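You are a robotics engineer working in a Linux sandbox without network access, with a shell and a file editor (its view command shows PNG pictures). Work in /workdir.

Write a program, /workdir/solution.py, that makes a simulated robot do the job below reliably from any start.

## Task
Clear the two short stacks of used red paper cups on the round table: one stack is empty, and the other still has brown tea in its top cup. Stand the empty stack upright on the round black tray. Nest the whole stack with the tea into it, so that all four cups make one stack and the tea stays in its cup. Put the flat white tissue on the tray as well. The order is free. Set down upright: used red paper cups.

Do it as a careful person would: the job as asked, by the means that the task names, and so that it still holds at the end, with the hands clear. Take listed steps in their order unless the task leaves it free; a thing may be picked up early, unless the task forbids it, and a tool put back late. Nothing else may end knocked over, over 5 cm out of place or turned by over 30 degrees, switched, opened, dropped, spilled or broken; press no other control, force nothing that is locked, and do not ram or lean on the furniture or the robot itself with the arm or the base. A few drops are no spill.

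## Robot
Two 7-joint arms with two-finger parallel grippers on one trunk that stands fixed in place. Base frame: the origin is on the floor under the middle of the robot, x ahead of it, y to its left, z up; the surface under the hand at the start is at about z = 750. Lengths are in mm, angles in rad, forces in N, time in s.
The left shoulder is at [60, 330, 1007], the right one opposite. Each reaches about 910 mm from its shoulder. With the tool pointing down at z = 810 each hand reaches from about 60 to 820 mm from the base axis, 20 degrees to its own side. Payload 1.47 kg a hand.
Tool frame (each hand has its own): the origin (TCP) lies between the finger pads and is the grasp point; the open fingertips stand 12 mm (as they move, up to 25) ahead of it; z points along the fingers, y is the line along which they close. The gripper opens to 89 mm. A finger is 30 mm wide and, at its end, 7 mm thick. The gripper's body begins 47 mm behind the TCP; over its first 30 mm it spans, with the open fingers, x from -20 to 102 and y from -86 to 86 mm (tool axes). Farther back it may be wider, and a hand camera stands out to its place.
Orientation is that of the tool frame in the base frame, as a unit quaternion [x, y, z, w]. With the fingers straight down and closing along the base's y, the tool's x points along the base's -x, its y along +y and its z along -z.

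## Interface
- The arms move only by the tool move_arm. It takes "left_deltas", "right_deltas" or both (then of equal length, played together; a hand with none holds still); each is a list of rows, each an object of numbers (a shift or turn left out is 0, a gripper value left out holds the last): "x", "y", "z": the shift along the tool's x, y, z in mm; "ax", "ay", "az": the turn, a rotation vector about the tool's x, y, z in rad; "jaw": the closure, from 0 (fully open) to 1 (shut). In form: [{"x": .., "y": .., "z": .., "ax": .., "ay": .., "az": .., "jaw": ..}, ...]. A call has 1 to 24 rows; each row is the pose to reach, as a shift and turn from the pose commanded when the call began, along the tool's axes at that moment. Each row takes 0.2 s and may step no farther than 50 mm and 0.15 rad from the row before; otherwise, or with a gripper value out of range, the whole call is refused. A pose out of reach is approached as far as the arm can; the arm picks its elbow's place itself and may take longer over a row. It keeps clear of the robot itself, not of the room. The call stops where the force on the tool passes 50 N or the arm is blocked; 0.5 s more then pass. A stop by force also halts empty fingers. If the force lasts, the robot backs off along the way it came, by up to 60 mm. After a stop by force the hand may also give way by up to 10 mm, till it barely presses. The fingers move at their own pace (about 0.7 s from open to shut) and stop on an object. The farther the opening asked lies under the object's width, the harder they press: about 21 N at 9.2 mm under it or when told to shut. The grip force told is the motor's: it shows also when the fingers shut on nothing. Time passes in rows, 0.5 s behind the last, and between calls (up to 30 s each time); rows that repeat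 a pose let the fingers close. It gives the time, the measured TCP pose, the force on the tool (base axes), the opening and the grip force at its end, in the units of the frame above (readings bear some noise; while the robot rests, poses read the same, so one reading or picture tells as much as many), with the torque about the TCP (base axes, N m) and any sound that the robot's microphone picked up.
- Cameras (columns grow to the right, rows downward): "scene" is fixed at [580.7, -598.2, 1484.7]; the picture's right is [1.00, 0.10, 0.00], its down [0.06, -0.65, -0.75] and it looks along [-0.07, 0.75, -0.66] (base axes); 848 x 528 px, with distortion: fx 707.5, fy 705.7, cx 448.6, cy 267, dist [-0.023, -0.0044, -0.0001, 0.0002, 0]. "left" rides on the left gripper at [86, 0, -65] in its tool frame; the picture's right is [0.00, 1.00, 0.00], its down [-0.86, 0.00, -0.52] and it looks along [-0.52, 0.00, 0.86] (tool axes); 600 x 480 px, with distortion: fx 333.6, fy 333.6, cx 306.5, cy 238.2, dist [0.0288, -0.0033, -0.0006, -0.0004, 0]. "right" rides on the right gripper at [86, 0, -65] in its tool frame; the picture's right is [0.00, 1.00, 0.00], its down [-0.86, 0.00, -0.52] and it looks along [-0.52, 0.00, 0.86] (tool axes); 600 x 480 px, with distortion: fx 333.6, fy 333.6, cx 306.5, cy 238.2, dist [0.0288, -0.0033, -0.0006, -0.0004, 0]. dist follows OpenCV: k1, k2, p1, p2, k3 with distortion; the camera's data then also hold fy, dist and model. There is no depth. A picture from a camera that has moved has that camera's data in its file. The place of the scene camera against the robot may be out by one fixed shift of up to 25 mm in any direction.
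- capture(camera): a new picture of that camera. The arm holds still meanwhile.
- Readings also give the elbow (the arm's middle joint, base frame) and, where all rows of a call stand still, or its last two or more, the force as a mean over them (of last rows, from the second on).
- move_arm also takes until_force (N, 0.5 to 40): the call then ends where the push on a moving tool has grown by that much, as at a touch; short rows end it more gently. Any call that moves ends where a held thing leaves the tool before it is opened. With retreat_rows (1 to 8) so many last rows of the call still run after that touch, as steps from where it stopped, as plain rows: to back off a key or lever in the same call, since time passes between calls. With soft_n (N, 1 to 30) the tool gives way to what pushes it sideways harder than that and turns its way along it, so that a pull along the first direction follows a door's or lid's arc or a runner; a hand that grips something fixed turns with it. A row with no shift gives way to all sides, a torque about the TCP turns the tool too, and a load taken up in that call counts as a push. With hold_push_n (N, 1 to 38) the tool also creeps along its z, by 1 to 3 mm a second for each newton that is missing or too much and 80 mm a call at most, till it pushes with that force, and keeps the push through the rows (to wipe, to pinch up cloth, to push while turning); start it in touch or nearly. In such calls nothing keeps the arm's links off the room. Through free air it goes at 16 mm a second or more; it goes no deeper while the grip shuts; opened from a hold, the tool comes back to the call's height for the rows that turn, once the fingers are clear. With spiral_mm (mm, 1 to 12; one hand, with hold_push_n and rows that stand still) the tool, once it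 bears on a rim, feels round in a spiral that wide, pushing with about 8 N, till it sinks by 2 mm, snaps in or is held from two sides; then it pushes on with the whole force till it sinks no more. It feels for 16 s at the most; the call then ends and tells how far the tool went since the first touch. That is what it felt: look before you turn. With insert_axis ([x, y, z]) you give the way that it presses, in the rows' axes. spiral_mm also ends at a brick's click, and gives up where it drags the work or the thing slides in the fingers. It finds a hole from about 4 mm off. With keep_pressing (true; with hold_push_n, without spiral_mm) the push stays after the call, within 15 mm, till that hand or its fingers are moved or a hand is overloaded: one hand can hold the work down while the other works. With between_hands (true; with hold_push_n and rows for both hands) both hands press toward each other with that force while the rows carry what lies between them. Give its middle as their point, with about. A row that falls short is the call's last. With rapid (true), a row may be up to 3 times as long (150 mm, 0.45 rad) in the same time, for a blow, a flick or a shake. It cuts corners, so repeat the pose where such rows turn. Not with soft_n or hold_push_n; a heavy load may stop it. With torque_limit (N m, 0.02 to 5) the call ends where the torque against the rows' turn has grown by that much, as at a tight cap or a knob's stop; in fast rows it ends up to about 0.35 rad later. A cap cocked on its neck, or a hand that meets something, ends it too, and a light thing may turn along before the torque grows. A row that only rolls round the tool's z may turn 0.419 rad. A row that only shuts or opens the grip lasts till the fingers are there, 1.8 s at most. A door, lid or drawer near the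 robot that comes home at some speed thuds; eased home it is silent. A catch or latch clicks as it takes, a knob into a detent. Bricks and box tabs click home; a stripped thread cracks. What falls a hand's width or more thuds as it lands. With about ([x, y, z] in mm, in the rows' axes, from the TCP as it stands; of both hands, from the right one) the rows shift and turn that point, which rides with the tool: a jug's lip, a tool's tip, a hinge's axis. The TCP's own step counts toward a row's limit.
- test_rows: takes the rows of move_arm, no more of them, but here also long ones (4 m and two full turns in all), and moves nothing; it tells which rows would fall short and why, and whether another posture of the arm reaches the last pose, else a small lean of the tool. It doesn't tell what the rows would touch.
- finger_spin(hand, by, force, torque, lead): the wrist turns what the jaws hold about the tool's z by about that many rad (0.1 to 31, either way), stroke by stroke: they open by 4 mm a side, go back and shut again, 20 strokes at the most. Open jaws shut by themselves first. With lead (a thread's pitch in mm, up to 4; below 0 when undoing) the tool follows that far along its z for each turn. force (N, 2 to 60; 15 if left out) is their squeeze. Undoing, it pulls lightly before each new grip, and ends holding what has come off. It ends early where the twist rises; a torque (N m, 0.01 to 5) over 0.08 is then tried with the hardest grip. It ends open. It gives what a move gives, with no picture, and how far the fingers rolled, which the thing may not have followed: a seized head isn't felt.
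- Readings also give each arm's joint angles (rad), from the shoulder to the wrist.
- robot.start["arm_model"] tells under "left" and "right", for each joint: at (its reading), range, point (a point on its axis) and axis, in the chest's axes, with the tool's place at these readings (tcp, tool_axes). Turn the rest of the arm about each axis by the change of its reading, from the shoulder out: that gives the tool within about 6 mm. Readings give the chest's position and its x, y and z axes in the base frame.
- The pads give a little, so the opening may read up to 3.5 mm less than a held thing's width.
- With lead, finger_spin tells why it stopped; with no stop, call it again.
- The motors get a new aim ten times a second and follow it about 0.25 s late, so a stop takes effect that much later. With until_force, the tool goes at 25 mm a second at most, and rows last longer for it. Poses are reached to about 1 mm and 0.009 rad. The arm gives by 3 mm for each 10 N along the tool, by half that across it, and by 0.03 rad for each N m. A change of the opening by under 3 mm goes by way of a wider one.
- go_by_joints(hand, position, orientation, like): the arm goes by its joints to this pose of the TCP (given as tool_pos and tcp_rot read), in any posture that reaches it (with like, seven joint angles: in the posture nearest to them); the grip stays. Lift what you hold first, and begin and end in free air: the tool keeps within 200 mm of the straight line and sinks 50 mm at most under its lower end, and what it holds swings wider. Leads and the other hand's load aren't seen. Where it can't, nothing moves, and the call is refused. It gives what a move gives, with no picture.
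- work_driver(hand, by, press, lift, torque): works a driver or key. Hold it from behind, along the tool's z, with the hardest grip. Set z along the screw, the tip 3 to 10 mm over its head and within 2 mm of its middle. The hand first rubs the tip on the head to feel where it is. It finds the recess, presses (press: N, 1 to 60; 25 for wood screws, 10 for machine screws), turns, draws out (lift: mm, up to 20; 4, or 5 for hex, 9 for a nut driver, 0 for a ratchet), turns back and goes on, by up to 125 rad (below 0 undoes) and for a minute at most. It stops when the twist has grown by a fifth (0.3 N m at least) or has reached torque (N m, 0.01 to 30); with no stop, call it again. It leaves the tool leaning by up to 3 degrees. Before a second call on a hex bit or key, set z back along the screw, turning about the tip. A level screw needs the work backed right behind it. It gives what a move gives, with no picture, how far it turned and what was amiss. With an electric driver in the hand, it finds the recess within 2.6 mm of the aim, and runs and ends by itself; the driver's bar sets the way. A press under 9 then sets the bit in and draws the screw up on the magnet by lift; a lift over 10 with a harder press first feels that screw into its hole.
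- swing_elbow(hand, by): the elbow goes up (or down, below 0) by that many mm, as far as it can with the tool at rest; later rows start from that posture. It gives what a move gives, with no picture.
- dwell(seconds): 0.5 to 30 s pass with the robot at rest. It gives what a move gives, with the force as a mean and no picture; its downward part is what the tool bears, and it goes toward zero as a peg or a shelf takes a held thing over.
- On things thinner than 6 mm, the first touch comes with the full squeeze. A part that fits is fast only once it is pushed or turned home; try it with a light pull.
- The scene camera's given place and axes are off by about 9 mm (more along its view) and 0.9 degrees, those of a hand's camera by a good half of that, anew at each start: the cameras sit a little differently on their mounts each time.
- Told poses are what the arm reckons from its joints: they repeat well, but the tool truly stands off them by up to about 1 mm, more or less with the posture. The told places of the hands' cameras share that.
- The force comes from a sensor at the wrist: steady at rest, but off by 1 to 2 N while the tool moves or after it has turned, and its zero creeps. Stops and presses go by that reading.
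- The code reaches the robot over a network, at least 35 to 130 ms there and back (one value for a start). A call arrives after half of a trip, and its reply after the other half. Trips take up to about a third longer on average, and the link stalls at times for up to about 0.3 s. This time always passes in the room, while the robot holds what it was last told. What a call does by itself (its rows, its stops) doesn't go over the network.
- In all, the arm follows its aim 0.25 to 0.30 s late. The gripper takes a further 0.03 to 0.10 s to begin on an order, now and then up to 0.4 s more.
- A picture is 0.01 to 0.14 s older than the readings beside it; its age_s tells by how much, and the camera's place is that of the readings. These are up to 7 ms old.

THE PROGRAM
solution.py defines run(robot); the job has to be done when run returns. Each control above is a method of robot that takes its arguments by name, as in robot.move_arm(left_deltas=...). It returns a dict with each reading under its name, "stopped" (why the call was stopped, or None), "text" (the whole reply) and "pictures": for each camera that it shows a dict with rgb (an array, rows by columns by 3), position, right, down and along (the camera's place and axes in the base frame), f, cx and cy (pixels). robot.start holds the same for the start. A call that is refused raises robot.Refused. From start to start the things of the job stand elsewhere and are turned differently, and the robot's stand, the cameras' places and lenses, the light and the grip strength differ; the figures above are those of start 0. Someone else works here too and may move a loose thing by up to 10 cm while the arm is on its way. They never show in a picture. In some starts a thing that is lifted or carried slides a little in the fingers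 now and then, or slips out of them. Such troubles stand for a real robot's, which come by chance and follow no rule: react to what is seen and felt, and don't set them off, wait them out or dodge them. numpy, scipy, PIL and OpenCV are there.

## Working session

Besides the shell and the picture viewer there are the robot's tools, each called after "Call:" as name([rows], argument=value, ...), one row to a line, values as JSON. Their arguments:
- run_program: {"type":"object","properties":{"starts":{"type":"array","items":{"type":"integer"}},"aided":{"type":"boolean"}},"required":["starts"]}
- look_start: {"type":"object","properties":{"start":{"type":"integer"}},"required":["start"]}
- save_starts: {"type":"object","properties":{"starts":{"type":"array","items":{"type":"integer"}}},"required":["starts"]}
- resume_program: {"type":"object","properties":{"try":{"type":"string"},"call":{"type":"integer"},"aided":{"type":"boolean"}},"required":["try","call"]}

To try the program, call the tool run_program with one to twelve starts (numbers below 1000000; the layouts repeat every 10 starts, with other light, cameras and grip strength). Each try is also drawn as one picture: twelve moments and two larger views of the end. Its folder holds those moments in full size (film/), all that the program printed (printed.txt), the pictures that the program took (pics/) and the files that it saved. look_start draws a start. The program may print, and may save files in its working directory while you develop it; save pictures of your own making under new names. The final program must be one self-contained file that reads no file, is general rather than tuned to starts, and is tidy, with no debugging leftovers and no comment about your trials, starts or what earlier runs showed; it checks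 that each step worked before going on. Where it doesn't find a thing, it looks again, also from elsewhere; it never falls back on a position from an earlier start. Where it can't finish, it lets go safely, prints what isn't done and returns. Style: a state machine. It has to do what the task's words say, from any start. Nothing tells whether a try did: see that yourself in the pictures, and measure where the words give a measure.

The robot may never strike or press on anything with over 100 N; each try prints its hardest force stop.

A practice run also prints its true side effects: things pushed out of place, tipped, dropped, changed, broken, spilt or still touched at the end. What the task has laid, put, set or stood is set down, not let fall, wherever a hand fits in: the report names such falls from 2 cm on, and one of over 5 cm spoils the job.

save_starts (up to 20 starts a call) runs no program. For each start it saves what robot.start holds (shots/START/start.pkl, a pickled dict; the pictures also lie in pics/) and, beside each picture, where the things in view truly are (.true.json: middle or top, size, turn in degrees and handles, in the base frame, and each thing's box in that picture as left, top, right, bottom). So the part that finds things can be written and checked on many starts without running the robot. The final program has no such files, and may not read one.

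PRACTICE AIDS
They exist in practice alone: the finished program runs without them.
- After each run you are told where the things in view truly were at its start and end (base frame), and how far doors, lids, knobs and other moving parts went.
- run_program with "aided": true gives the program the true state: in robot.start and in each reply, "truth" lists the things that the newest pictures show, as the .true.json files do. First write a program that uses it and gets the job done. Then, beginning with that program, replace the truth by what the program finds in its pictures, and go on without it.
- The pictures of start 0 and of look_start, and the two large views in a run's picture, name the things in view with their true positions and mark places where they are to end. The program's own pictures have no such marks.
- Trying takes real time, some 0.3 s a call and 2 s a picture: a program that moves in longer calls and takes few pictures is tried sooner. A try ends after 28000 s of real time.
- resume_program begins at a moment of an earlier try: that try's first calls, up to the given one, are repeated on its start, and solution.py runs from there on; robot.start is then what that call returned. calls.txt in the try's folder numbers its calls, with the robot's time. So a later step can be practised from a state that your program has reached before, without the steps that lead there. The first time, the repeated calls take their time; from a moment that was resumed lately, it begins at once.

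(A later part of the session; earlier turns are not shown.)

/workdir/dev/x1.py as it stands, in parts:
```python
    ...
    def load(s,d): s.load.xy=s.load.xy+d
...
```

```bash
cd /workdir && cat src/d_job.py
```

```text
# ----------------------------------------------------------------- the job

class State(Enum):
    UNWIND = auto()
    SURVEY = auto()
    PICK_TISSUE = auto()
    CARRY_TISSUE = auto()
    LAY_TISSUE = auto()
    CALIBRATE = auto()
    PICK_STACK = auto()
    STAND_STACK = auto()
    NEST_STACK = auto()
    CHECK_PILE = auto()
    RECOVER = auto()
    END = auto()


@dataclass(eq=False)
class Stack:
    xy: np.ndarray
    tea: bool
    slant: float        # how far from the side it was seen
    cups: int = 2

    @property
    def height(self):
        return CUP_HEIGHT + (self.cups - 1) * NEST_PITCH


class Job:
    """One method per state; each gives the next state or raises a Setback."""

    def __init__(self, robot):
        self.robot = robot
        self.hands = [Hand(robot, "left"), Hand(robot, "right")]
        self.hand = self.hands[0]
        self.tray, self.tissue, self.stacks = None, None, []
        self.load = None        # the stack to move next
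        self.base = None        # the empty stack that stands on the tray
        self.held = None        # "tissue" or "stack"
        self.trail = []         # the poses that the held thing came by
        self.nested = False     # whether the tea was last left in the other stack
        self.counted = False    # whether that pile was then seen to be four cups high
        self.tissue_tries = self.regrips = self.blind_surveys = self.setbacks = 0

    def run(self):
        state = State.UNWIND
        while state is not State.END and self.setbacks < 2 * MOST_SETBACKS:
            try:
                state = getattr(self, state.name.lower())()
            except (Setback, self.robot.Refused) as why:
                print(f"{state.name}: {why}")
                self.setbacks += 1
                state = State.RECOVER
        for hand in self.hands:
            if hand is not self.hand or not self.holding():
                try:
                    hand.park()
                except (Setback, self.robot.Refused) as why:
                    print(f"Parking: {why}")
        steps = {"the tissue is not seen on the tray": self.tissue_laid(),
                 "no stack is seen standing on the tray": any(self.on_tray(s.xy) for s in self.stacks),
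                 "the four cups are not seen as one stack with the tea on top": self.counted}
        missing = [step for step, done in steps.items() if not done]
        print("Not done: " + "; ".join(missing) + "." if missing else "Done.")

    # What is known.

    def on_tray(self, xy, room=TRAY_STANDING_ROOM):
        return self.tray is not None and gap(xy, self.tray) < room

    def floor(self, xy):
        return TABLE_Z + (TRAY_FLOOR if self.on_tray(xy, TRAY_RADIUS) else 0)

    def top(self, stack):
        return self.floor(stack.xy) + stack.height

    def tissue_laid(self):
        if self.tray is None or self.tissue is None:
            return False
        return np.percentile(np.linalg.norm(self.tissue.points - self.tray, axis=1), 97) < TRAY_RADIUS

    def without_stacks(self, view):
        for stack in self.stacks:
            view.hide(stack.xy, self.top(stack) + NEST_PITCH, TABLE_Z, CUP_RADIUS + 8)
        return view

    def note(self, view):
        """Add what a picture from high up shows to what is known."""
        for rim in find_rims(view, TABLE_Z + CUP_HEIGHT + 2 * NEST_PITCH, view.eye, 330):
            if rim.xy[0] > TABLE_NEAR_EDGE:
                seen = Stack(rim.xy, rim.brown > TEA_BROWN, gap(rim.xy, view.eye))
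                same = [stack for stack in self.stacks if gap(stack.xy, seen.xy) < 60]
                self.stacks = [stack for stack in self.stacks if stack not in same]
                self.stacks.append(min(same + [seen], key=lambda stack: stack.slant))
        tray = find_tray(self.without_stacks(view), view.eye, 330)
        if tray is not None:
            self.tray = tray
            tissue = find_tissue(view, tray, TRAY_RADIUS - 25)
            self.tissue = tissue or self.tissue
        if not self.tissue_laid():
            tissue = find_tissue(view, view.eye, 330, CRUMPLED_SHARE if self.tissue_tries else FLAT_SHARE)
            if tissue and tissue.whole and (not self.tissue or len(tissue.points) > len(self.tissue.points)):
                self.tissue = tissue

    def confirm_neighbours(self, view):
        """Every other stack that lies in plain view is still in its place."""
        rows, columns = view.pale.shape
        for stack in self.stacks:
            top = self.top(stack)
            ring = view.pixels(stack.xy + CUP_RADIUS * unit(np.linspace(0, 2 * np.pi, 40)), top)
            if (stack is not self.load and np.all((ring > 0) & (ring < (columns, FINGER_ROW * rows)))
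                    and measure_rim(view, top + NEST_PITCH * np.arange(-1, 2), stack.xy, 24, 0.45) is None):
                raise Setback("a stack is no longer where it was seen")

    # Choices.

    def use(self, hand):
        for other in self.hands:
            if other is not hand:
                other.park()
        self.hand = hand
        return hand

    def hand_for(self, source, goal, goal_reach, precise=True):
        """The hand that reaches both places; of two that do, for precise work one
        with a calibrated camera, else the one with fewer stacks on its side."""
        def cost(hand):
            beyond = (max(0, gap(hand.shoulder, source) - UPRIGHT_REACH)
                      + max(0, gap(hand.shoulder, goal) - goal_reach))
            in_way = sum(hand.side * (stack.xy[1] - source[1]) > 20 for stack in self.stacks)
            return beyond, precise and not hand.calibrated, in_way
        return min(self.hands, key=cost)

    def cup_hand(self):
        if self.base is not None:
            return self.hand_for(self.load.xy, self.base.xy, CUP_REACH)
        return self.hand_for(self.load.xy, self.tray, CUP_REACH + 80)

    def grip_depth(self):
        """Deep to stand a stack; shallow to nest it, as the other rim stops the fingertips."""
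        return STAND_GRIP if self.base is None else NEST_GRIP

    def pinch_spot(self, tissue):
        """A point deep inside the tissue, off the tray's wall and the stacks."""
        def away(xy):
            return np.linalg.norm(tissue.points - xy, axis=1)

        off_wall = np.abs(away(self.tray) - (TRAY_RADIUS - 12))
        merit = np.minimum(tissue.depth, 25) - 0.1 * away(tissue.middle) - 3 * np.maximum(0, 42 - off_wall)
        for stack in self.stacks:
            merit -= np.maximum(0, 150 - away(stack.xy))
        return tissue.points[merit.argmax()]

    def laying_pose(self):
        """Where the hand lets the tissue go, and its heading: over the tray, away
        from where the cups are or will be."""
        hand = self.hand
        cups = next((stack.xy for stack in self.stacks if self.on_tray(stack.xy)), None)
        if cups is None:
            spots = [self.tray + 30 * unit(self.cup_hand().bearing(self.tray))]
        else:
            spots = sorted(self.tray + 75 * unit(deg(np.arange(0, 360, 15))), key=lambda xy: -gap(xy, cups))
        aims = [hand.within(xy - 12 * unit(hand.bearing(xy)), LAY_REACH) for xy in spots]
        return clear_pose(hand, aims, LEANING_GRIPPER, self.stacks)

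    def standing_spot(self):
        """Where the stack goes: on the tray's floor, off the tissue, near the arm."""
        def merit(xy):
            room = np.linalg.norm(taken - xy, axis=1).min()
            edge, reach = max(0, gap(xy, self.tray) - 80), gap(xy, self.hand.shoulder)
            return min(room, 50) - 0.2 * edge - 0.1 * reach - 5 * max(0, reach - CUP_REACH)

        taken = self.tissue.points if self.tissue_laid() else grid(self.tray, 50, 10).reshape(-1, 2)
        spots = grid(self.tray, TRAY_STANDING_ROOM, 5).reshape(-1, 2)
        return max((xy for xy in spots if self.on_tray(xy, TRAY_STANDING_ROOM - 15)), key=merit)

    # Handling.

    def carry(self, xy=None, z=None, heading=None, tilt=None, step=20.0):
        """Move with a held thing, and keep the way back."""
        if not self.trail:
            self.trail.append(self.hand.pose())
        self.hand.move(xy, z, heading, tilt, step)
        self.trail.append(self.hand.pose())

    def carry_around(self, goal, heading, tilt, stacks, clearance):
        hand, z = self.hand, self.hand.pos[2]
        for xy in clear_route(hand, goal, stacks, clearance):
            share = gap(hand.pos, xy) / max(gap(hand.pos, xy) + gap(xy, goal), 1e-6)
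            self.carry(xy, z, hand.heading + share * (heading - hand.heading),
                       hand.tilt + share * (tilt - hand.tilt))

    def holding(self):
        if self.held == "tissue":
            return self.hand.width > 0.3
        return self.held == "stack" and self.hand.squeeze > 2.0 and self.hand.width > GRIP_WIDTH - 6

    def check_hold(self):
        """A picture with the held stack left out, and its top rim from the TCP."""
        hand = self.hand
        view = hand.look()
        rim = find_held_rim(view, hand.pos, hand.heading, hand.width) if self.holding() else None
        if rim is None:
            raise Setback("the stack is not in the fingers")
        view.hide(rim[:2], rim[2], rim[2] - CUP_HEIGHT, CUP_RADIUS + 4)
        return view, rim - hand.pos

    def let_go(self, shed_width=SHED_WIDTHS[0]):
        """Open by degrees, so that the thing settles, and draw the fingers out."""
        hand = self.hand
        if self.held == "stack":
            hand.grip(EASED_WIDTH)
            hand.grip(OPEN)
        elif self.held == "tissue":
            hand.grip(shed_width)
            back = hand.pos - 45 * hand.axes[:, 2]
            hand.move(back, back[2], step=10.0)
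        self.held, self.trail = None, []
        hand.rise()

    # The states.

    def unwind(self):
        for hand in reversed(self.hands):
            if hand.wound:
                hand.unwind()
        return State.SURVEY

    def survey(self):
        """Look from one place after another till all is found; choose the next step."""
        former_tray = self.tray
        self.tray, self.tissue, self.stacks = None, None, []
        for hand in sorted(self.hands, key=lambda hand: hand is not self.hand):
            self.use(hand)
            for count, lookout in enumerate(LOOKOUTS):
                if count == 1 and former_tray is not None:
                    bearing = hand.bearing(former_tray)
                    hand.travel(hand.within(former_tray - 60 * unit(bearing), 740), 1080, bearing, deg(35))
                else:
                    hand.station(*lookout)
                self.note(hand.look())
                if count > 0 and self.cups_found() and self.tissue is not None:
                    return self.next_step()
        self.blind_surveys += 1
        if self.cups_found():
            return self.next_step()
        raise Setback("the tray and the stacks are not all to be seen")

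    def cups_found(self):
        teas = [stack for stack in self.stacks if stack.tea]
        return (self.tray is not None and len(teas) == 1
                and (len(self.stacks) > 1 or self.nested or self.on_tray(teas[0].xy)))

    def next_step(self):
        tea = next(stack for stack in self.stacks if stack.tea)
        empties = [stack for stack in self.stacks if stack is not tea]
        self.nested = not empties
        tea.cups = 4 if self.nested else 2
        self.base = next((stack for stack in empties if self.on_tray(stack.xy)), None)
        self.load = next((stack for stack in empties if stack is not self.base), tea)
        if self.tissue and not self.tissue_laid() and self.tissue_tries < MOST_TISSUE_TRIES:
            return State.PICK_TISSUE
        if self.nested and self.on_tray(tea.xy):
            return State.CHECK_PILE
        return State.PICK_STACK if self.use(self.cup_hand()).calibrated else State.CALIBRATE

    def pick_tissue(self):
        """Pinch the tissue up, after two closer looks."""
        width = PINCH_WIDTHS[self.tissue_tries % len(PINCH_WIDTHS)]
        self.tissue_tries += 1
        spot = self.pinch_spot(self.tissue)
        hand = self.use(self.hand_for(spot, self.tray, LAY_REACH + 50, precise=False))
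        tilt = np.interp(gap(spot, hand.shoulder), (UPRIGHT_REACH, LAY_REACH), (0, LAY_TILT))
        _, heading = clear_pose(hand, [spot], LEANING_GRIPPER if tilt > deg(10) else GRIPPER, self.stacks)
        hand.travel(spot - 30 * unit(heading), SAFE_Z + 20, heading, max(tilt, deg(20)), width)
        for z in (TABLE_Z + 105, TABLE_Z + 65):
            tissue = find_tissue(self.without_stacks(hand.look()), self.tissue.middle, 45, CRUMPLED_SHARE / 2)
            if tissue is None:
                raise Setback("the tissue is no longer where it was seen")
            if tissue.whole and gap(self.pinch_spot(tissue), spot) < 25:
                spot = self.pinch_spot(tissue)
            hand.move(spot, z, heading, tilt, touch=None if z > TABLE_Z + 100 else 5.0)
        hand.lower(spot, self.floor(spot) + 26, 14)
        self.held = "tissue"
        hand.pinch(PINCH_PUSH)
        if hand.width > THICKEST_PINCH:
            raise Setback("the fingers closed on something thicker than a tissue")
        hand.move(z=self.floor(spot) + LAY_HEIGHT, step=10.0)
        self.carry(z=TABLE_Z + TRAY_HEIGHT + TISSUE_HANG + 11, step=15.0)
        if not self.holding():
            raise Setback("the tissue is not in the fingers")
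        return State.CARRY_TISSUE

    def carry_tissue(self):
        hand = self.hand
        for _ in range(3):
            aim, heading = self.laying_pose()
            self.carry_around(aim, heading, LAY_TILT, self.stacks, TISSUE_HANG + 25)
            if not self.holding():
                raise Setback("the tissue is not in the fingers")
            former, tray = self.tray, find_tray(self.without_stacks(hand.look()), self.tray, 130, 0.3)
            if tray is None:
                break
            self.tray = tray
            if gap(former, tray) < 15:
                return State.LAY_TISSUE
        raise Setback("the tray is no longer where it was seen")

    def lay_tissue(self):
        """Lower the tissue, let go, and see from farther back that it stayed behind."""
        hand = self.hand
        aim = hand.pos[:2]
        for width in SHED_WIDTHS:
            if hand.move(aim, TABLE_Z + TRAY_FLOOR + LAY_HEIGHT, step=12.0, touch=5.0):
                raise Setback("something is in the way below the hand")
            self.held = "tissue"
            self.let_go(width)
            hand.move(aim - 130 * unit(hand.heading), SAFE_Z)
            if find_tissue(self.without_stacks(hand.look()), aim + 30 * unit(hand.heading), 100):
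                return State.SURVEY
            hand.move(aim, SAFE_Z)
        raise Setback("the tissue is not where it was laid")

    def calibrate(self):
        """Learn how the hand's camera sits from several views of the next stack's rim."""
        hand, stack = self.hand, self.load
        top, rims = self.top(stack), []
        hand.rise()
        for height, turn in ((220, 30), (120, -55), (60, -55), (60, 15)):
            hand.move(stack.xy, top + height, hand.bearing(stack.xy) + hand.side * deg(turn), CUP_TILT)
            rim = measure_rim(hand.look(), top + np.arange(-24, 25, 6), stack.xy, 36)
            if rim is None:
                raise Setback("a stack is no longer where it was seen")
            rims.append(rim)
        mount, worst = fit_mount(rims, top)
        if worst > 1.5 or np.linalg.norm(mount[:3]) > 28:
            raise Setback("the views of the stack disagree")
        hand.mount, hand.calibrated = mount, True
        return State.PICK_STACK

    def pick_stack(self):
        """Centre over the stack by sight, grip its rims from outside and lift it."""
        hand, stack = self.hand, self.load
        _, heading = clear_pose(hand, [stack.xy], FINGERS, [s for s in self.stacks if s is not stack])
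        hand.travel(stack.xy, SAFE_Z + 30, heading, CUP_TILT)
        for count in range(4):
            view = hand.look()
            self.confirm_neighbours(view)
            rim = measure_rim(view, self.top(stack) + NEST_PITCH * np.arange(-1, 2), stack.xy, 24)
            if rim is None or (rim.brown > TEA_BROWN) != stack.tea:
                raise Setback("a stack is no longer where it was seen")
            stack.xy, top = rim.free[:2], rim.free[2]
            if count > 0 and gap(hand.pos, stack.xy) < 2.5:
                break
            hand.move(stack.xy, top + HOVER, heading, CUP_TILT, step=20.0)
        stack.cups += round((top - self.top(stack)) / NEST_PITCH)
        grip_z = self.top(stack) - self.grip_depth()
        if hand.move(stack.xy, grip_z, heading, CUP_TILT, step=8.0, touch=3.0):
            raise Setback("a finger met the stack on its way down")
        self.held = "stack"
        hand.grip(GRIP_WIDTH)
        if not self.holding():
            raise Setback("the fingers did not close on the stack")
        hand.move(stack.xy, grip_z + LIFT, step=11.0)
        slide = self.grip_depth() - self.check_hold()[1][2]
        if slide > MOST_SLIDE and self.regrips < MOST_REGRIPS:
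            self.regrips += 1
            raise Setback(f"the stack slid by {slide:.0f} mm in the fingers")
        return State.STAND_STACK if self.base is None else State.NEST_STACK

    def stand_stack(self):
        hand, spot = self.hand, self.standing_spot()
        others = [stack for stack in self.stacks if stack is not self.load]
        self.carry_around(spot, hand.bearing(spot), CUP_TILT, others, 2 * CUP_RADIUS + 15)
        view, held = self.check_hold()
        if not tray_in_place(view, self.tray):
            raise Setback("the tray is no longer where it was seen")
        slide = max(0, STAND_GRIP - held[2])
        hand.lower(spot, TABLE_Z + TRAY_FLOOR + self.load.height - held[2], 7 + slide)
        self.let_go()
        return State.SURVEY

    def nest_stack(self):
        """Sight the standing stack past the held one, then lower into it till the
        fingertips meet its rim."""
        hand, base = self.hand, self.base
        heading = hand.bearing(base.xy)
        z = self.top(base) + self.load.height + 14
        self.carry(z=z, step=15.0)
        self.carry(base.xy - 90 * unit(heading), z, heading, CUP_TILT)
        view, held = self.check_hold()
        rim = measure_rim(view, self.top(base) + NEST_PITCH * np.arange(-1, 2), base.xy, 20, 0.45)
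        if rim is None or rim.brown > TEA_BROWN:
            raise Setback("the empty stack is no longer where it was seen")
        aim, top = rim.free[:2] - held[:2], rim.free[2]
        self.carry(aim, top + self.load.height - held[2] + 22, heading, CUP_TILT)
        hand.lower(aim, top + FINGERTIP_DROP, 9)
        self.let_go()
        self.nested = self.load.tea
        return State.SURVEY

    def check_pile(self):
        """Count the cups of the one stack by its height."""
        pile = self.load
        hand = self.use(min(self.hands, key=lambda hand: (not hand.calibrated, hand is not self.hand)))
        hand.travel(hand.within(pile.xy, CUP_REACH), SAFE_Z + 20, hand.bearing(pile.xy), CUP_TILT)
        rim = measure_rim(hand.look(), self.top(pile) + NEST_PITCH * np.arange(-2, 3), pile.xy, 24)
        self.counted = (rim is not None and rim.brown > TEA_BROWN
                        and abs(rim.free[2] - self.top(pile)) < 0.6 * NEST_PITCH)
        if not self.counted:
            self.blind_surveys += 1
            raise Setback("the stack on the tray is not four nested cups with the tea on top")
        return State.END

    def recover(self):
        """Take a held thing back the way it came, set it down and start over."""
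        hand = self.hand
        if self.held == "tissue" or self.holding():
            while self.trail:
                hand.move(*self.trail.pop(), step=15.0)
        if self.held == "stack" and self.holding():
            for _ in range(2):
                hand.move(z=TABLE_Z + CUP_HEIGHT - STAND_GRIP - 5, step=2.5, touch=2.0)
        self.let_go()
        if self.setbacks >= MOST_SETBACKS or self.blind_surveys > MOST_BLIND_SURVEYS:
            return State.END
        return State.UNWIND


def run(robot):
    Job(robot).run()
```

Call:
run_program(starts=[500,501,502,503,504,505,506,507,508,509,510,511], aided=false)

```text
start 500: the program ran to its end; ended at 175 s after 97 calls; force stops 0; side effects: none; picture: runs/029_start500/film.png
truly, at the start (base frame, mm): used paper cup middle [420.0, -46.0, 804.0], turned 15.0 degrees; round tray middle [753.0, 113.0, 762.0], turned -6.0 degrees; used paper cup middle [413.0, 52.0, 804.0], turned 120.0 degrees; cup a top [420.0, -46.0, 764.0], turned -90.0 degrees; used tissue middle [365.0, 246.0, 750.0], its own corners [[270.0, 341.0, 750.0], [270.0, 151.0, 750.0], [460.0, 151.0, 750.0], [460.0, 341.0, 750.0]], 100% lying open; lipstick-stained paper cup middle [420.0, -46.0, 811.0], turned -90.0 degrees; paper cup of cold tea middle [413.0, 52.0, 811.0], turned -90.0 degrees
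truly, at the end (base frame, mm): used paper cup middle [674.0, 93.0, 808.0], turned -34.0 degrees; round tray middle [753.0, 113.0, 762.0], turned -6.0 degrees; used paper cup middle [674.0, 92.0, 822.0], turned 107.0 degrees; cup a top [674.0, 92.0, 768.0], turned -140.0 degrees; used tissue middle [804.0, 105.0, 767.0], its own corners [[745.0, 104.0, 759.0], [802.0, 20.0, 757.0], [849.0, 62.0, 754.0], [884.0, 162.0, 766.0]], 38% lying open
PICK_STACK: the stack is not in the fingers
Done.

start 501: the program ran to its end; ended at 143 s after 82 calls; force stops 0; side effects: none; picture: runs/029_start501/film.png
truly, at the start (base frame, mm): used paper cup middle [470.0, -46.0, 804.0], turned 15.0 degrees; round tray middle [776.0, -9.0, 762.0], turned 14.0 degrees; used paper cup middle [463.0, 52.0, 804.0], turned 120.0 degrees; used tissue middle [415.0, 246.0, 750.0], its own corners [[320.0, 341.0, 750.0], [320.0, 151.0, 750.0], [510.0, 151.0, 750.0], [510.0, 341.0, 750.0]], 100% lying open; lipstick-stained paper cup middle [470.0, -46.0, 811.0], turned -90.0 degrees; paper cup of cold tea middle [463.0, 52.0, 811.0], turned -90.0 degrees
truly, at the end (base frame, mm): used paper cup middle [696.0, -40.0, 808.0], turned -46.0 degrees; round tray middle [776.0, -9.0, 762.0], turned 14.0 degrees; used paper cup middle [696.0, -40.0, 822.0], turned 104.0 degrees; cup a top [696.0, -40.0, 768.0], turned -151.0 degrees; used tissue middle [802.0, 0.0, 767.0], its own corners [[764.0, 105.0, 755.0], [782.0, -39.0, 756.0], [773.0, -54.0, 763.0], [887.0, -27.0, 755.0]], 43% lying open
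Done.

start 502: the program ran to its end; ended at 152 s after 81 calls; force stops 0; side effects: none; picture: runs/029_start502/film.png
truly, at the start (base frame, mm): used paper cup middle [420.0, -46.0, 804.0], turned 15.0 degrees; round tray middle [735.0, 112.0, 762.0], turned -167.0 degrees; used paper cup middle [413.0, 52.0, 804.0], turned 120.0 degrees; cup a top [420.0, -46.0, 764.0], turned -90.0 degrees; used tissue middle [365.0, 246.0, 750.0], its own corners [[270.0, 341.0, 750.0], [270.0, 151.0, 750.0], [460.0, 151.0, 750.0], [460.0, 341.0, 750.0]], 100% lying open; lipstick-stained paper cup middle [420.0, -46.0, 811.0], turned -90.0 degrees; paper cup of cold tea middle [413.0, 52.0, 811.0], turned -90.0 degrees
truly, at the end (base frame, mm): used paper cup middle [669.0, 75.0, 808.0], turned -31.0 degrees; round tray middle [735.0, 112.0, 762.0], turned -167.0 degrees; used paper cup middle [669.0, 75.0, 822.0], turned 105.0 degrees; cup a top [669.0, 75.0, 768.0], turned -136.0 degrees; used tissue middle [777.0, 127.0, 767.0], its own corners [[722.0, 133.0, 761.0], [797.0, 63.0, 759.0], [754.0, 48.0, 754.0], [852.0, 194.0, 758.0]], 36% lying open
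Done.

start 503: the program ran to its end; ended at 148 s after 82 calls; force stops 0; side effects: none; picture: runs/029_start503/film.png
truly, at the start (base frame, mm): used paper cup middle [420.0, -46.0, 804.0], turned 15.0 degrees; round tray middle [712.0, -4.0, 762.0], turned -113.0 degrees; used paper cup middle [413.0, 52.0, 804.0], turned 120.0 degrees; cup a top [420.0, -46.0, 764.0], turned -90.0 degrees; used tissue middle [365.0, 246.0, 750.0], its own corners [[270.0, 341.0, 750.0], [270.0, 151.0, 750.0], [460.0, 151.0, 750.0], [460.0, 341.0, 750.0]], 100% lying open; lipstick-stained paper cup middle [420.0, -46.0, 811.0], turned -90.0 degrees; paper cup of cold tea middle [413.0, 52.0, 811.0], turned -90.0 degrees
truly, at the end (base frame, mm): used paper cup middle [636.0, -50.0, 808.0], turned -45.0 degrees; round tray middle [712.0, -4.0, 762.0], turned -113.0 degrees; used paper cup middle [636.0, -50.0, 822.0], turned 99.0 degrees; cup a top [636.0, -50.0, 768.0], turned -150.0 degrees; used tissue middle [748.0, 11.0, 769.0], its own corners [[679.0, 31.0, 754.0], [702.0, -60.0, 762.0], [827.0, 34.0, 754.0], [789.0, 7.0, 756.0]], 37% lying open
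Done.

start 504: the program ran to its end; ended at 135 s after 82 calls; force stops 0; side effects: none; picture: runs/029_start504/film.png
truly, at the start (base frame, mm): used paper cup middle [420.0, -46.0, 804.0], turned 15.0 degrees; round tray middle [683.0, 32.0, 762.0], turned -175.0 degrees; used paper cup middle [413.0, 52.0, 804.0], turned 120.0 degrees; cup a top [420.0, -46.0, 764.0], turned -90.0 degrees; used tissue middle [365.0, 246.0, 750.0], its own corners [[270.0, 341.0, 750.0], [270.0, 151.0, 750.0], [460.0, 151.0, 750.0], [460.0, 341.0, 750.0]], 100% lying open; paper cup of cold tea middle [413.0, 52.0, 811.0], turned -90.0 degrees; lipstick-stained paper cup middle [420.0, -46.0, 811.0], turned -90.0 degrees
truly, at the end (base frame, mm): used paper cup middle [615.0, -16.0, 808.0], turned -39.0 degrees; round tray middle [683.0, 32.0, 762.0], turned -175.0 degrees; used paper cup middle [616.0, -16.0, 822.0], turned 102.0 degrees; cup a top [616.0, -16.0, 768.0], turned -143.0 degrees; used tissue middle [721.0, 56.0, 768.0], its own corners [[661.0, 73.0, 755.0], [672.0, -19.0, 760.0], [785.0, 96.0, 754.0], [770.0, 25.0, 754.0]], 38% lying open
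Done.

start 505: the program ran to its end; ended at 161 s after 82 calls; force stops 0; side effects: none; picture: runs/029_start505/film.png
truly, at the start (base frame, mm): used paper cup middle [470.0, -46.0, 804.0], turned 15.0 degrees; round tray middle [777.0, -38.0, 762.0], turned -4.0 degrees; used paper cup middle [463.0, 52.0, 804.0], turned 120.0 degrees; cup a top [470.0, -46.0, 764.0], turned -90.0 degrees; used tissue middle [415.0, 246.0, 750.0], its own corners [[320.0, 341.0, 750.0], [320.0, 151.0, 750.0], [510.0, 151.0, 750.0], [510.0, 341.0, 750.0]], 100% lying open; lipstick-stained paper cup middle [470.0, -46.0, 811.0], turned -90.0 degrees; paper cup of cold tea middle [463.0, 52.0, 811.0], turned -90.0 degrees
truly, at the end (base frame, mm): used paper cup middle [689.0, -79.0, 808.0], turned -46.0 degrees; round tray middle [777.0, -38.0, 762.0], turned -4.0 degrees; used paper cup middle [689.0, -79.0, 822.0], turned 104.0 degrees; cup a top [689.0, -79.0, 768.0], turned -152.0 degrees; used tissue middle [815.0, -29.0, 766.0], its own corners [[763.0, 55.0, 768.0], [769.0, -114.0, 754.0], [899.0, 1.0, 754.0], [864.0, -91.0, 755.0]], 50% lying open
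Done.

start 506: the program ran to its end; ended at 142 s after 82 calls; force stops 0; side effects: none; picture: runs/029_start506/film.png
truly, at the start (base frame, mm): used paper cup middle [420.0, -46.0, 804.0], turned 15.0 degrees; round tray middle [718.0, 67.0, 762.0], turned -102.0 degrees; used paper cup middle [413.0, 52.0, 804.0], turned 120.0 degrees; cup a top [420.0, -46.0, 764.0], turned -90.0 degrees; used tissue middle [365.0, 246.0, 750.0], its own corners [[270.0, 341.0, 750.0], [270.0, 151.0, 750.0], [460.0, 151.0, 750.0], [460.0, 341.0, 750.0]], 100% lying open; lipstick-stained paper cup middle [420.0, -46.0, 811.0], turned -90.0 degrees; paper cup of cold tea middle [413.0, 52.0, 811.0], turned -90.0 degrees
truly, at the end (base frame, mm): used paper cup middle [628.0, 16.0, 808.0], turned -42.0 degrees; round tray middle [718.0, 67.0, 762.0], turned -102.0 degrees; used paper cup middle [628.0, 16.0, 822.0], turned 102.0 degrees; cup a top [628.0, 16.0, 768.0], turned -147.0 degrees; used tissue middle [743.0, 52.0, 769.0], its own corners [[694.0, 83.0, 763.0], [693.0, -12.0, 755.0], [839.0, 54.0, 754.0], [744.0, -10.0, 755.0]], 36% lying open
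Done.

start 507: the program ran to its end; ended at 144 s after 82 calls; force stops 0; side effects: none; picture: runs/029_start507/film.png
truly, at the start (base frame, mm): used paper cup middle [420.0, -46.0, 804.0], turned 15.0 degrees; round tray middle [714.0, 111.0, 762.0], turned -70.0 degrees; used paper cup middle [413.0, 52.0, 804.0], turned 120.0 degrees; cup a top [420.0, -46.0, 764.0], turned -90.0 degrees; used tissue middle [365.0, 246.0, 750.0], its own corners [[270.0, 341.0, 750.0], [270.0, 151.0, 750.0], [460.0, 151.0, 750.0], [460.0, 341.0, 750.0]], 100% lying open; lipstick-stained paper cup middle [420.0, -46.0, 811.0], turned -90.0 degrees; paper cup of cold tea middle [413.0, 52.0, 811.0], turned -90.0 degrees
truly, at the end (base frame, mm): used paper cup middle [641.0, 68.0, 808.0], turned -36.0 degrees; round tray middle [714.0, 111.0, 762.0], turned -70.0 degrees; used paper cup middle [641.0, 68.0, 822.0], turned 114.0 degrees; cup a top [641.0, 68.0, 768.0], turned -141.0 degrees; used tissue middle [753.0, 126.0, 766.0], its own corners [[669.0, 206.0, 755.0], [743.0, 82.0, 775.0], [810.0, 39.0, 754.0], [849.0, 158.0, 759.0]], 53% lying open
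Done.

start 508: the program ran to its end; ended at 146 s after 82 calls; force stops 0; side effects: none; picture: runs/029_start508/film.png
truly, at the start (base frame, mm): used paper cup middle [470.0, 4.0, 804.0], turned 15.0 degrees; round tray middle [762.0, -100.0, 762.0], turned -165.0 degrees; used paper cup middle [463.0, 102.0, 804.0], turned 120.0 degrees; cup a top [470.0, 4.0, 764.0], turned -90.0 degrees; used tissue middle [415.0, 296.0, 750.0], its own corners [[320.0, 391.0, 750.0], [320.0, 201.0, 750.0], [510.0, 201.0, 750.0], [510.0, 391.0, 750.0]], 100% lying open; lipstick-stained paper cup middle [470.0, 4.0, 811.0], turned -90.0 degrees; paper cup of cold tea middle [463.0, 102.0, 811.0], turned -90.0 degrees
truly, at the end (base frame, mm): used paper cup middle [667.0, -121.0, 808.0], turned -46.0 degrees; round tray middle [762.0, -100.0, 762.0], turned -165.0 degrees; used paper cup middle [667.0, -121.0, 822.0], turned 91.0 degrees; cup a top [667.0, -121.0, 768.0], turned -150.0 degrees; used tissue middle [796.0, -86.0, 765.0], its own corners [[766.0, 13.0, 765.0], [719.0, -155.0, 754.0], [889.0, -93.0, 754.0], [838.0, -119.0, 760.0]], 53% lying open
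Done.

start 509: the program ran to its end; ended at 151 s after 82 calls; force stops 0; side effects: none; picture: runs/029_start509/film.png
truly, at the start (base frame, mm): used paper cup middle [420.0, -46.0, 804.0], turned 15.0 degrees; round tray middle [742.0, 54.0, 762.0], turned 175.0 degrees; used paper cup middle [413.0, 52.0, 804.0], turned 120.0 degrees; cup a top [420.0, -46.0, 764.0], turned -90.0 degrees; used tissue middle [365.0, 246.0, 750.0], its own corners [[270.0, 341.0, 750.0], [270.0, 151.0, 750.0], [460.0, 151.0, 750.0], [460.0, 341.0, 750.0]], 100% lying open; lipstick-stained paper cup middle [420.0, -46.0, 811.0], turned -90.0 degrees; paper cup of cold tea middle [413.0, 52.0, 811.0], turned -90.0 degrees
truly, at the end (base frame, mm): used paper cup middle [673.0, 13.0, 808.0], turned -44.0 degrees; round tray middle [742.0, 54.0, 762.0], turned 175.0 degrees; used paper cup middle [673.0, 13.0, 822.0], turned 101.0 degrees; cup a top [673.0, 13.0, 768.0], turned -149.0 degrees; used tissue middle [787.0, 79.0, 766.0], its own corners [[751.0, 150.0, 758.0], [730.0, 14.0, 760.0], [864.0, 93.0, 754.0], [869.0, 55.0, 755.0]], 43% lying open
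Done.

start 510: the program ran to its end; ended at 152 s after 82 calls; force stops 0; side effects: none; picture: runs/029_start510/film.png
truly, at the start (base frame, mm): used paper cup middle [420.0, -46.0, 804.0], turned 15.0 degrees; round tray middle [753.0, 113.0, 762.0], turned -6.0 degrees; used paper cup middle [413.0, 52.0, 804.0], turned 120.0 degrees; cup a top [420.0, -46.0, 764.0], turned -90.0 degrees; used tissue middle [365.0, 246.0, 750.0], its own corners [[270.0, 341.0, 750.0], [270.0, 151.0, 750.0], [460.0, 151.0, 750.0], [460.0, 341.0, 750.0]], 100% lying open; lipstick-stained paper cup middle [420.0, -46.0, 811.0], turned -90.0 degrees; paper cup of cold tea middle [413.0, 52.0, 811.0], turned -90.0 degrees
truly, at the end (base frame, mm): used paper cup middle [681.0, 64.0, 808.0], turned -41.0 degrees; round tray middle [753.0, 113.0, 762.0], turned -6.0 degrees; used paper cup middle [680.0, 64.0, 822.0], turned 104.0 degrees; cup a top [680.0, 64.0, 768.0], turned -146.0 degrees; used tissue middle [790.0, 118.0, 765.0], its own corners [[725.0, 212.0, 764.0], [760.0, 70.0, 755.0], [798.0, 45.0, 762.0], [889.0, 122.0, 759.0]], 52% lying open
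Done.

start 511: the program ran to its end; ended at 142 s after 82 calls; force stops 0; side effects: none; picture: runs/029_start511/film.png
truly, at the start (base frame, mm): used paper cup middle [470.0, -46.0, 804.0], turned 15.0 degrees; round tray middle [776.0, -9.0, 762.0], turned 14.0 degrees; used paper cup middle [463.0, 52.0, 804.0], turned 120.0 degrees; used tissue middle [415.0, 246.0, 750.0], its own corners [[320.0, 341.0, 750.0], [320.0, 151.0, 750.0], [510.0, 151.0, 750.0], [510.0, 341.0, 750.0]], 100% lying open; paper cup of cold tea middle [463.0, 52.0, 811.0], turned -90.0 degrees; lipstick-stained paper cup middle [470.0, -46.0, 811.0], turned -90.0 degrees
truly, at the end (base frame, mm): used paper cup middle [706.0, 27.0, 808.0], turned -42.0 degrees; round tray middle [776.0, -9.0, 762.0], turned 14.0 degrees; used paper cup middle [706.0, 27.0, 822.0], turned 107.0 degrees; cup a top [706.0, 27.0, 768.0], turned -147.0 degrees; used tissue middle [793.0, -31.0, 771.0], its own corners [[752.0, -7.0, 765.0], [744.0, -73.0, 759.0], [887.0, -19.0, 754.0], [809.0, -89.0, 754.0]], 35% lying open
Done.
```

View /workdir/runs/029_start500/film.png

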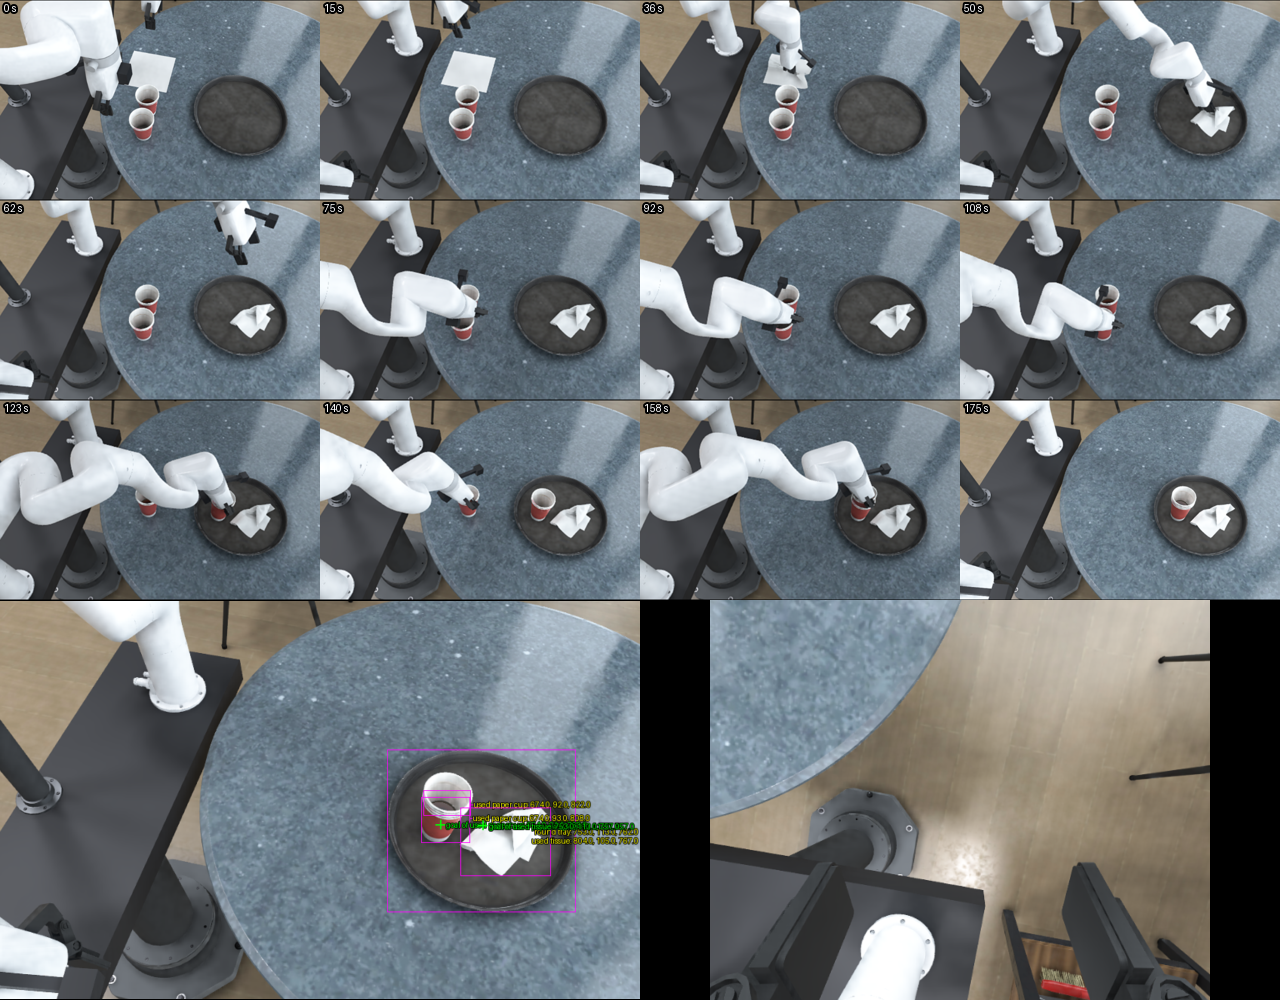

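```bash
cd /workdir/runs/029_start500 && ls . pics | head -100 && cut -c1-260 calls.txt | sed -n 25,100p
```

```text
.:
calls.txt
film
film.png
pics
printed.txt
solution.py

pics:
000_left.json
000_left.png
000_right.json
000_right.png
000_scene.json
000_scene.png
005_left.json
005_left.png
007_left.json
007_left.png
010_left.json
010_left.png
012_left.json
012_left.png
023_left.json
023_left.png
031_left.json
031_left.png
033_left.json
033_left.png
036_left.json
036_left.png
040_right.json
040_right.png
042_right.json
042_right.png
045_right.json
045_right.png
047_right.json
047_right.png
051_right.json
051_right.png
053_right.json
053_right.png
058_right.json
058_right.png
064_right.json
064_right.png
067_right.json
067_right.png
069_right.json
069_right.png
071_right.json
071_right.png
076_right.json
076_right.png
080_right.json
080_right.png
088_right.json
088_right.png
091_right.json
091_right.png
093_right.json
093_right.png
095_right.json
095_right.png
100_right.json
100_right.png
104_right.json
104_right.png
113_right.json
113_right.png
116_right.json
116_right.png
118_right.json
118_right.png
25 59.3 s move_arm
26 59.5 s capture
27 62.1 s move_arm
28 62.2 s capture
29 66.3 s move_arm
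30 69.6 s move_arm
31 69.7 s capture
32 73.2 s move_arm
33 73.3 s capture
34 74.6 s move_arm
35 74.7 s capture
36 77.7 s move_arm
37 77.8 s capture
38 79.1 s move_arm
39 81.9 s move_arm
40 82.0 s capture
41 83.8 s move_arm
42 83.9 s capture
43 87.0 s move_arm
44 88.3 s move_arm
45 89.8 s move_arm
46 89.9 s capture
47 91.2 s move_arm
48 92.5 s move_arm
49 94.1 s move_arm
50 96.8 s move_arm
51 96.8 s capture
52 99.9 s move_arm
53 100.0 s capture
54 102.9 s move_arm
55 103.0 s capture
56 104.8 s move_arm
57 104.9 s capture
58 107.9 s move_arm
59 109.4 s move_arm
60 110.9 s move_arm
61 111.0 s capture
62 112.8 s move_arm
63 116.1 s move_arm
64 116.2 s capture
65 118.1 s move_arm
66 120.3 s move_arm
67 121.6 s move_arm
68 122.8 s move_arm
69 124.9 s move_arm
70 127.9 s move_arm
71 128.0 s capture
72 131.8 s move_arm
73 131.9 s capture
74 135.3 s move_arm
75 135.4 s capture
76 137.2 s move_arm
77 137.3 s capture
78 139.9 s move_arm
79 141.4 s move_arm
80 143.0 s move_arm
81 143.1 s capture
82 146.1 s move_arm
83 148.9 s move_arm
84 149.0 s capture
85 151.4 s move_arm
86 155.8 s move_arm
87 158.1 s move_arm
88 159.4 s move_arm
89 160.7 s move_arm
90 162.2 s move_arm
91 165.0 s move_arm
92 165.1 s capture
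93 168.8 s move_arm
94 169.0 s capture
95 170.6 s move_arm
96 170.7 s capture
97 175.4 s move_arm
```

```bash
cd /workdir/runs/029_start500/pics && python -c "
from PIL import Image
import json
names=['053_right','058_right','064_right','069_right','071_right','076_right']
W=Image.new('RGB',(1800,960))
for i,n in enumerate(names):
    W.paste(Image.open(n+'.png').convert('RGB'),((i%3)*600,(i//3)*480))
    j=json.load(open(n+'.json')); print(n,j.get('position'),j.get('along'))
W.save('/workdir/pics/s500.png')
"
```

```text
053_right [421.5, 4.5, 996.1] [-0.0044, -0.1087, -0.9941]
058_right [420.6, 4.5, 980.5] [-0.0059, -0.1067, -0.9943]
064_right [449.3, -143.3, 1214.5] [-0.107, -0.0299, -0.9938]
069_right [419.5, 0.4, 1083.8] [-0.0033, -0.1007, -0.9949]
071_right [420.3, 5.1, 994.9] [-0.0056, -0.1101, -0.9939]
076_right [418.9, 4.1, 979.7] [-0.0052, -0.1018, -0.9948]
```

View /workdir/pics/s500.png

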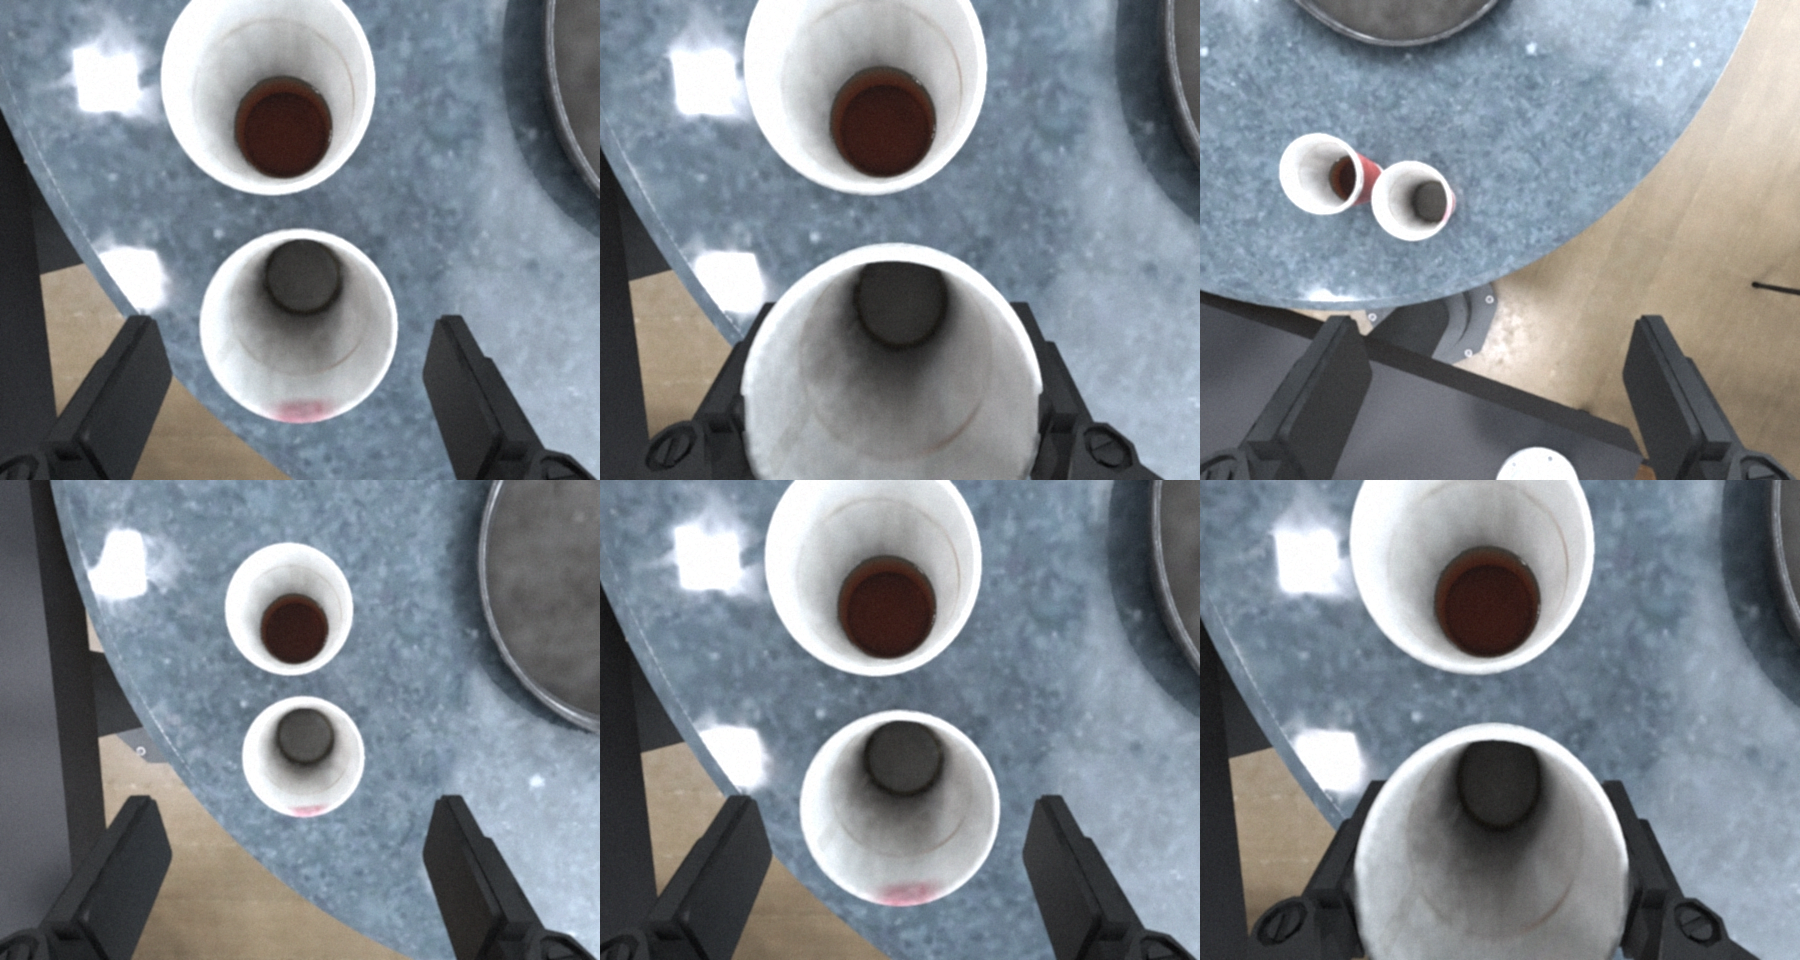

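```bash
cd /workdir && cp solution.py final_v2.py && cat > solution.py <<'EOF'
def show(r):
    print(r["time"], r["right_tool_pos"], "w", r["right_grip_width"], "f", r["right_gripper_force"], r["right_ft_force"], r.get("stopped"))
    print(r.get("text","")[:900])
    for t in r.get("truth", []) or []:
        print("   ", {k: v for k, v in t.items() if k in ("name", "middle", "top", "tilt", "size")})
def run(robot):
    show(robot.start)
    show(robot.capture(camera="scene"))
    show(robot.dwell(seconds=0.5))
    show(robot.capture(camera="right"))
EOF
cat dev/wrap.py | head -60
```

```text
# ---- development wrapper
import pickle as _pk, time as _time
_LOG=open('log.txt','w')
np.set_printoptions(precision=1,suppress=True,linewidth=200)
_T=[None];_N=[0];_ST=['']
def _say(*a): print(*a,file=_LOG);_LOG.flush()
def _brief(t):
    if not t: return ''
    if isinstance(t,dict): t=t['things']
    s=''
    for o in t:
        k={'used paper cup':'low','used tissue':'tis','paper cup of cold tea':'tea','lipstick-stained paper cup':'emp','round tray':'tray'}.get(o['name'])
        if k and 'centre' in o: s+=' %s%s%s'%(k,[int(v) for v in o['centre']],('/%d'%o['tilt'] if o.get('tilt') else ''))
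    return s.replace(', ',',')
_read=Hand.read
def _r(s,rep):
    _read(s,rep);_T[0]=rep.get('truth')
    _say('  ',s.name[0],rep['time'],s.pos,np.degrees([s.heading,s.tilt]),'w',s.width,s.squeeze,'Fz',rep[s.name+'_ft_force'][2],(rep.get('stopped') or '')[:90].replace('the force on the tool changed by as much as was asked','touch'),'SOUND '+rep['text'][rep['text'].find('sound'):][:60] if 'sound' in rep.get('text','') else '',_brief(_T[0]))
Hand.read=_r
def _look(s):
    rep=s.robot.capture(camera=s.name);p=dict(rep['pictures'][s.name]);v=View(p,s.mount);rgb=p.pop('rgb');_N[0]+=1
    _pk.dump(dict(pic=p,png=cv2.imencode('.png',rgb)[1],truth=rep.get('truth'),cam=s.name,pose=(s.pos,s.axes),width=s.width,mount=s.mount,heading=s.heading),open('v%02d_%s.pkl'%(_N[0],_ST[0]),'wb'))
    _say('   look',_N[0]);return v
Hand.look=_look
def _wrap(n):
    f=getattr(Job,n)
    def g(s):
        _ST[0]=n;_say(n.upper())
        try: r=f(s)
        except Exception as e: _say('!!',repr(e));raise
        if n=='survey' and s.tissue: _say('  => tray',s.tray,'tissue',s.tissue.middle,len(s.tissue.points)*4,'r98',np.percentile(np.linalg.norm(s.tissue.points-s.tray,axis=1),98).round(),[(k.xy,k.tea) for k in s.stacks])
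        return r
    setattr(Job,n,g)
for _n in State:
    if hasattr(Job,_n.name.lower()): _wrap(_n.name.lower())
def _spy(n,show):
    f=globals()[n]
    def g(*a,**k):
        r=f(*a,**k);_say('     ',n,None if r is None else show(r,a));return r
    globals()[n]=g
_spy('measure_rim',lambda r,a:'%s s%.2f b%.2f'%(r.free,r.score,r.brown))
_spy('find_held_rim',lambda r,a:r-a[1])
_spy('find_tray',lambda r,a:r)
_spy('find_tissue',lambda r,a:(r.middle,len(r.points)*4,bool(r.whole)))
_spy('fit_mount',lambda r,a:(r[0][:3],np.degrees(r[0][3:]),round(r[1],2)))
```

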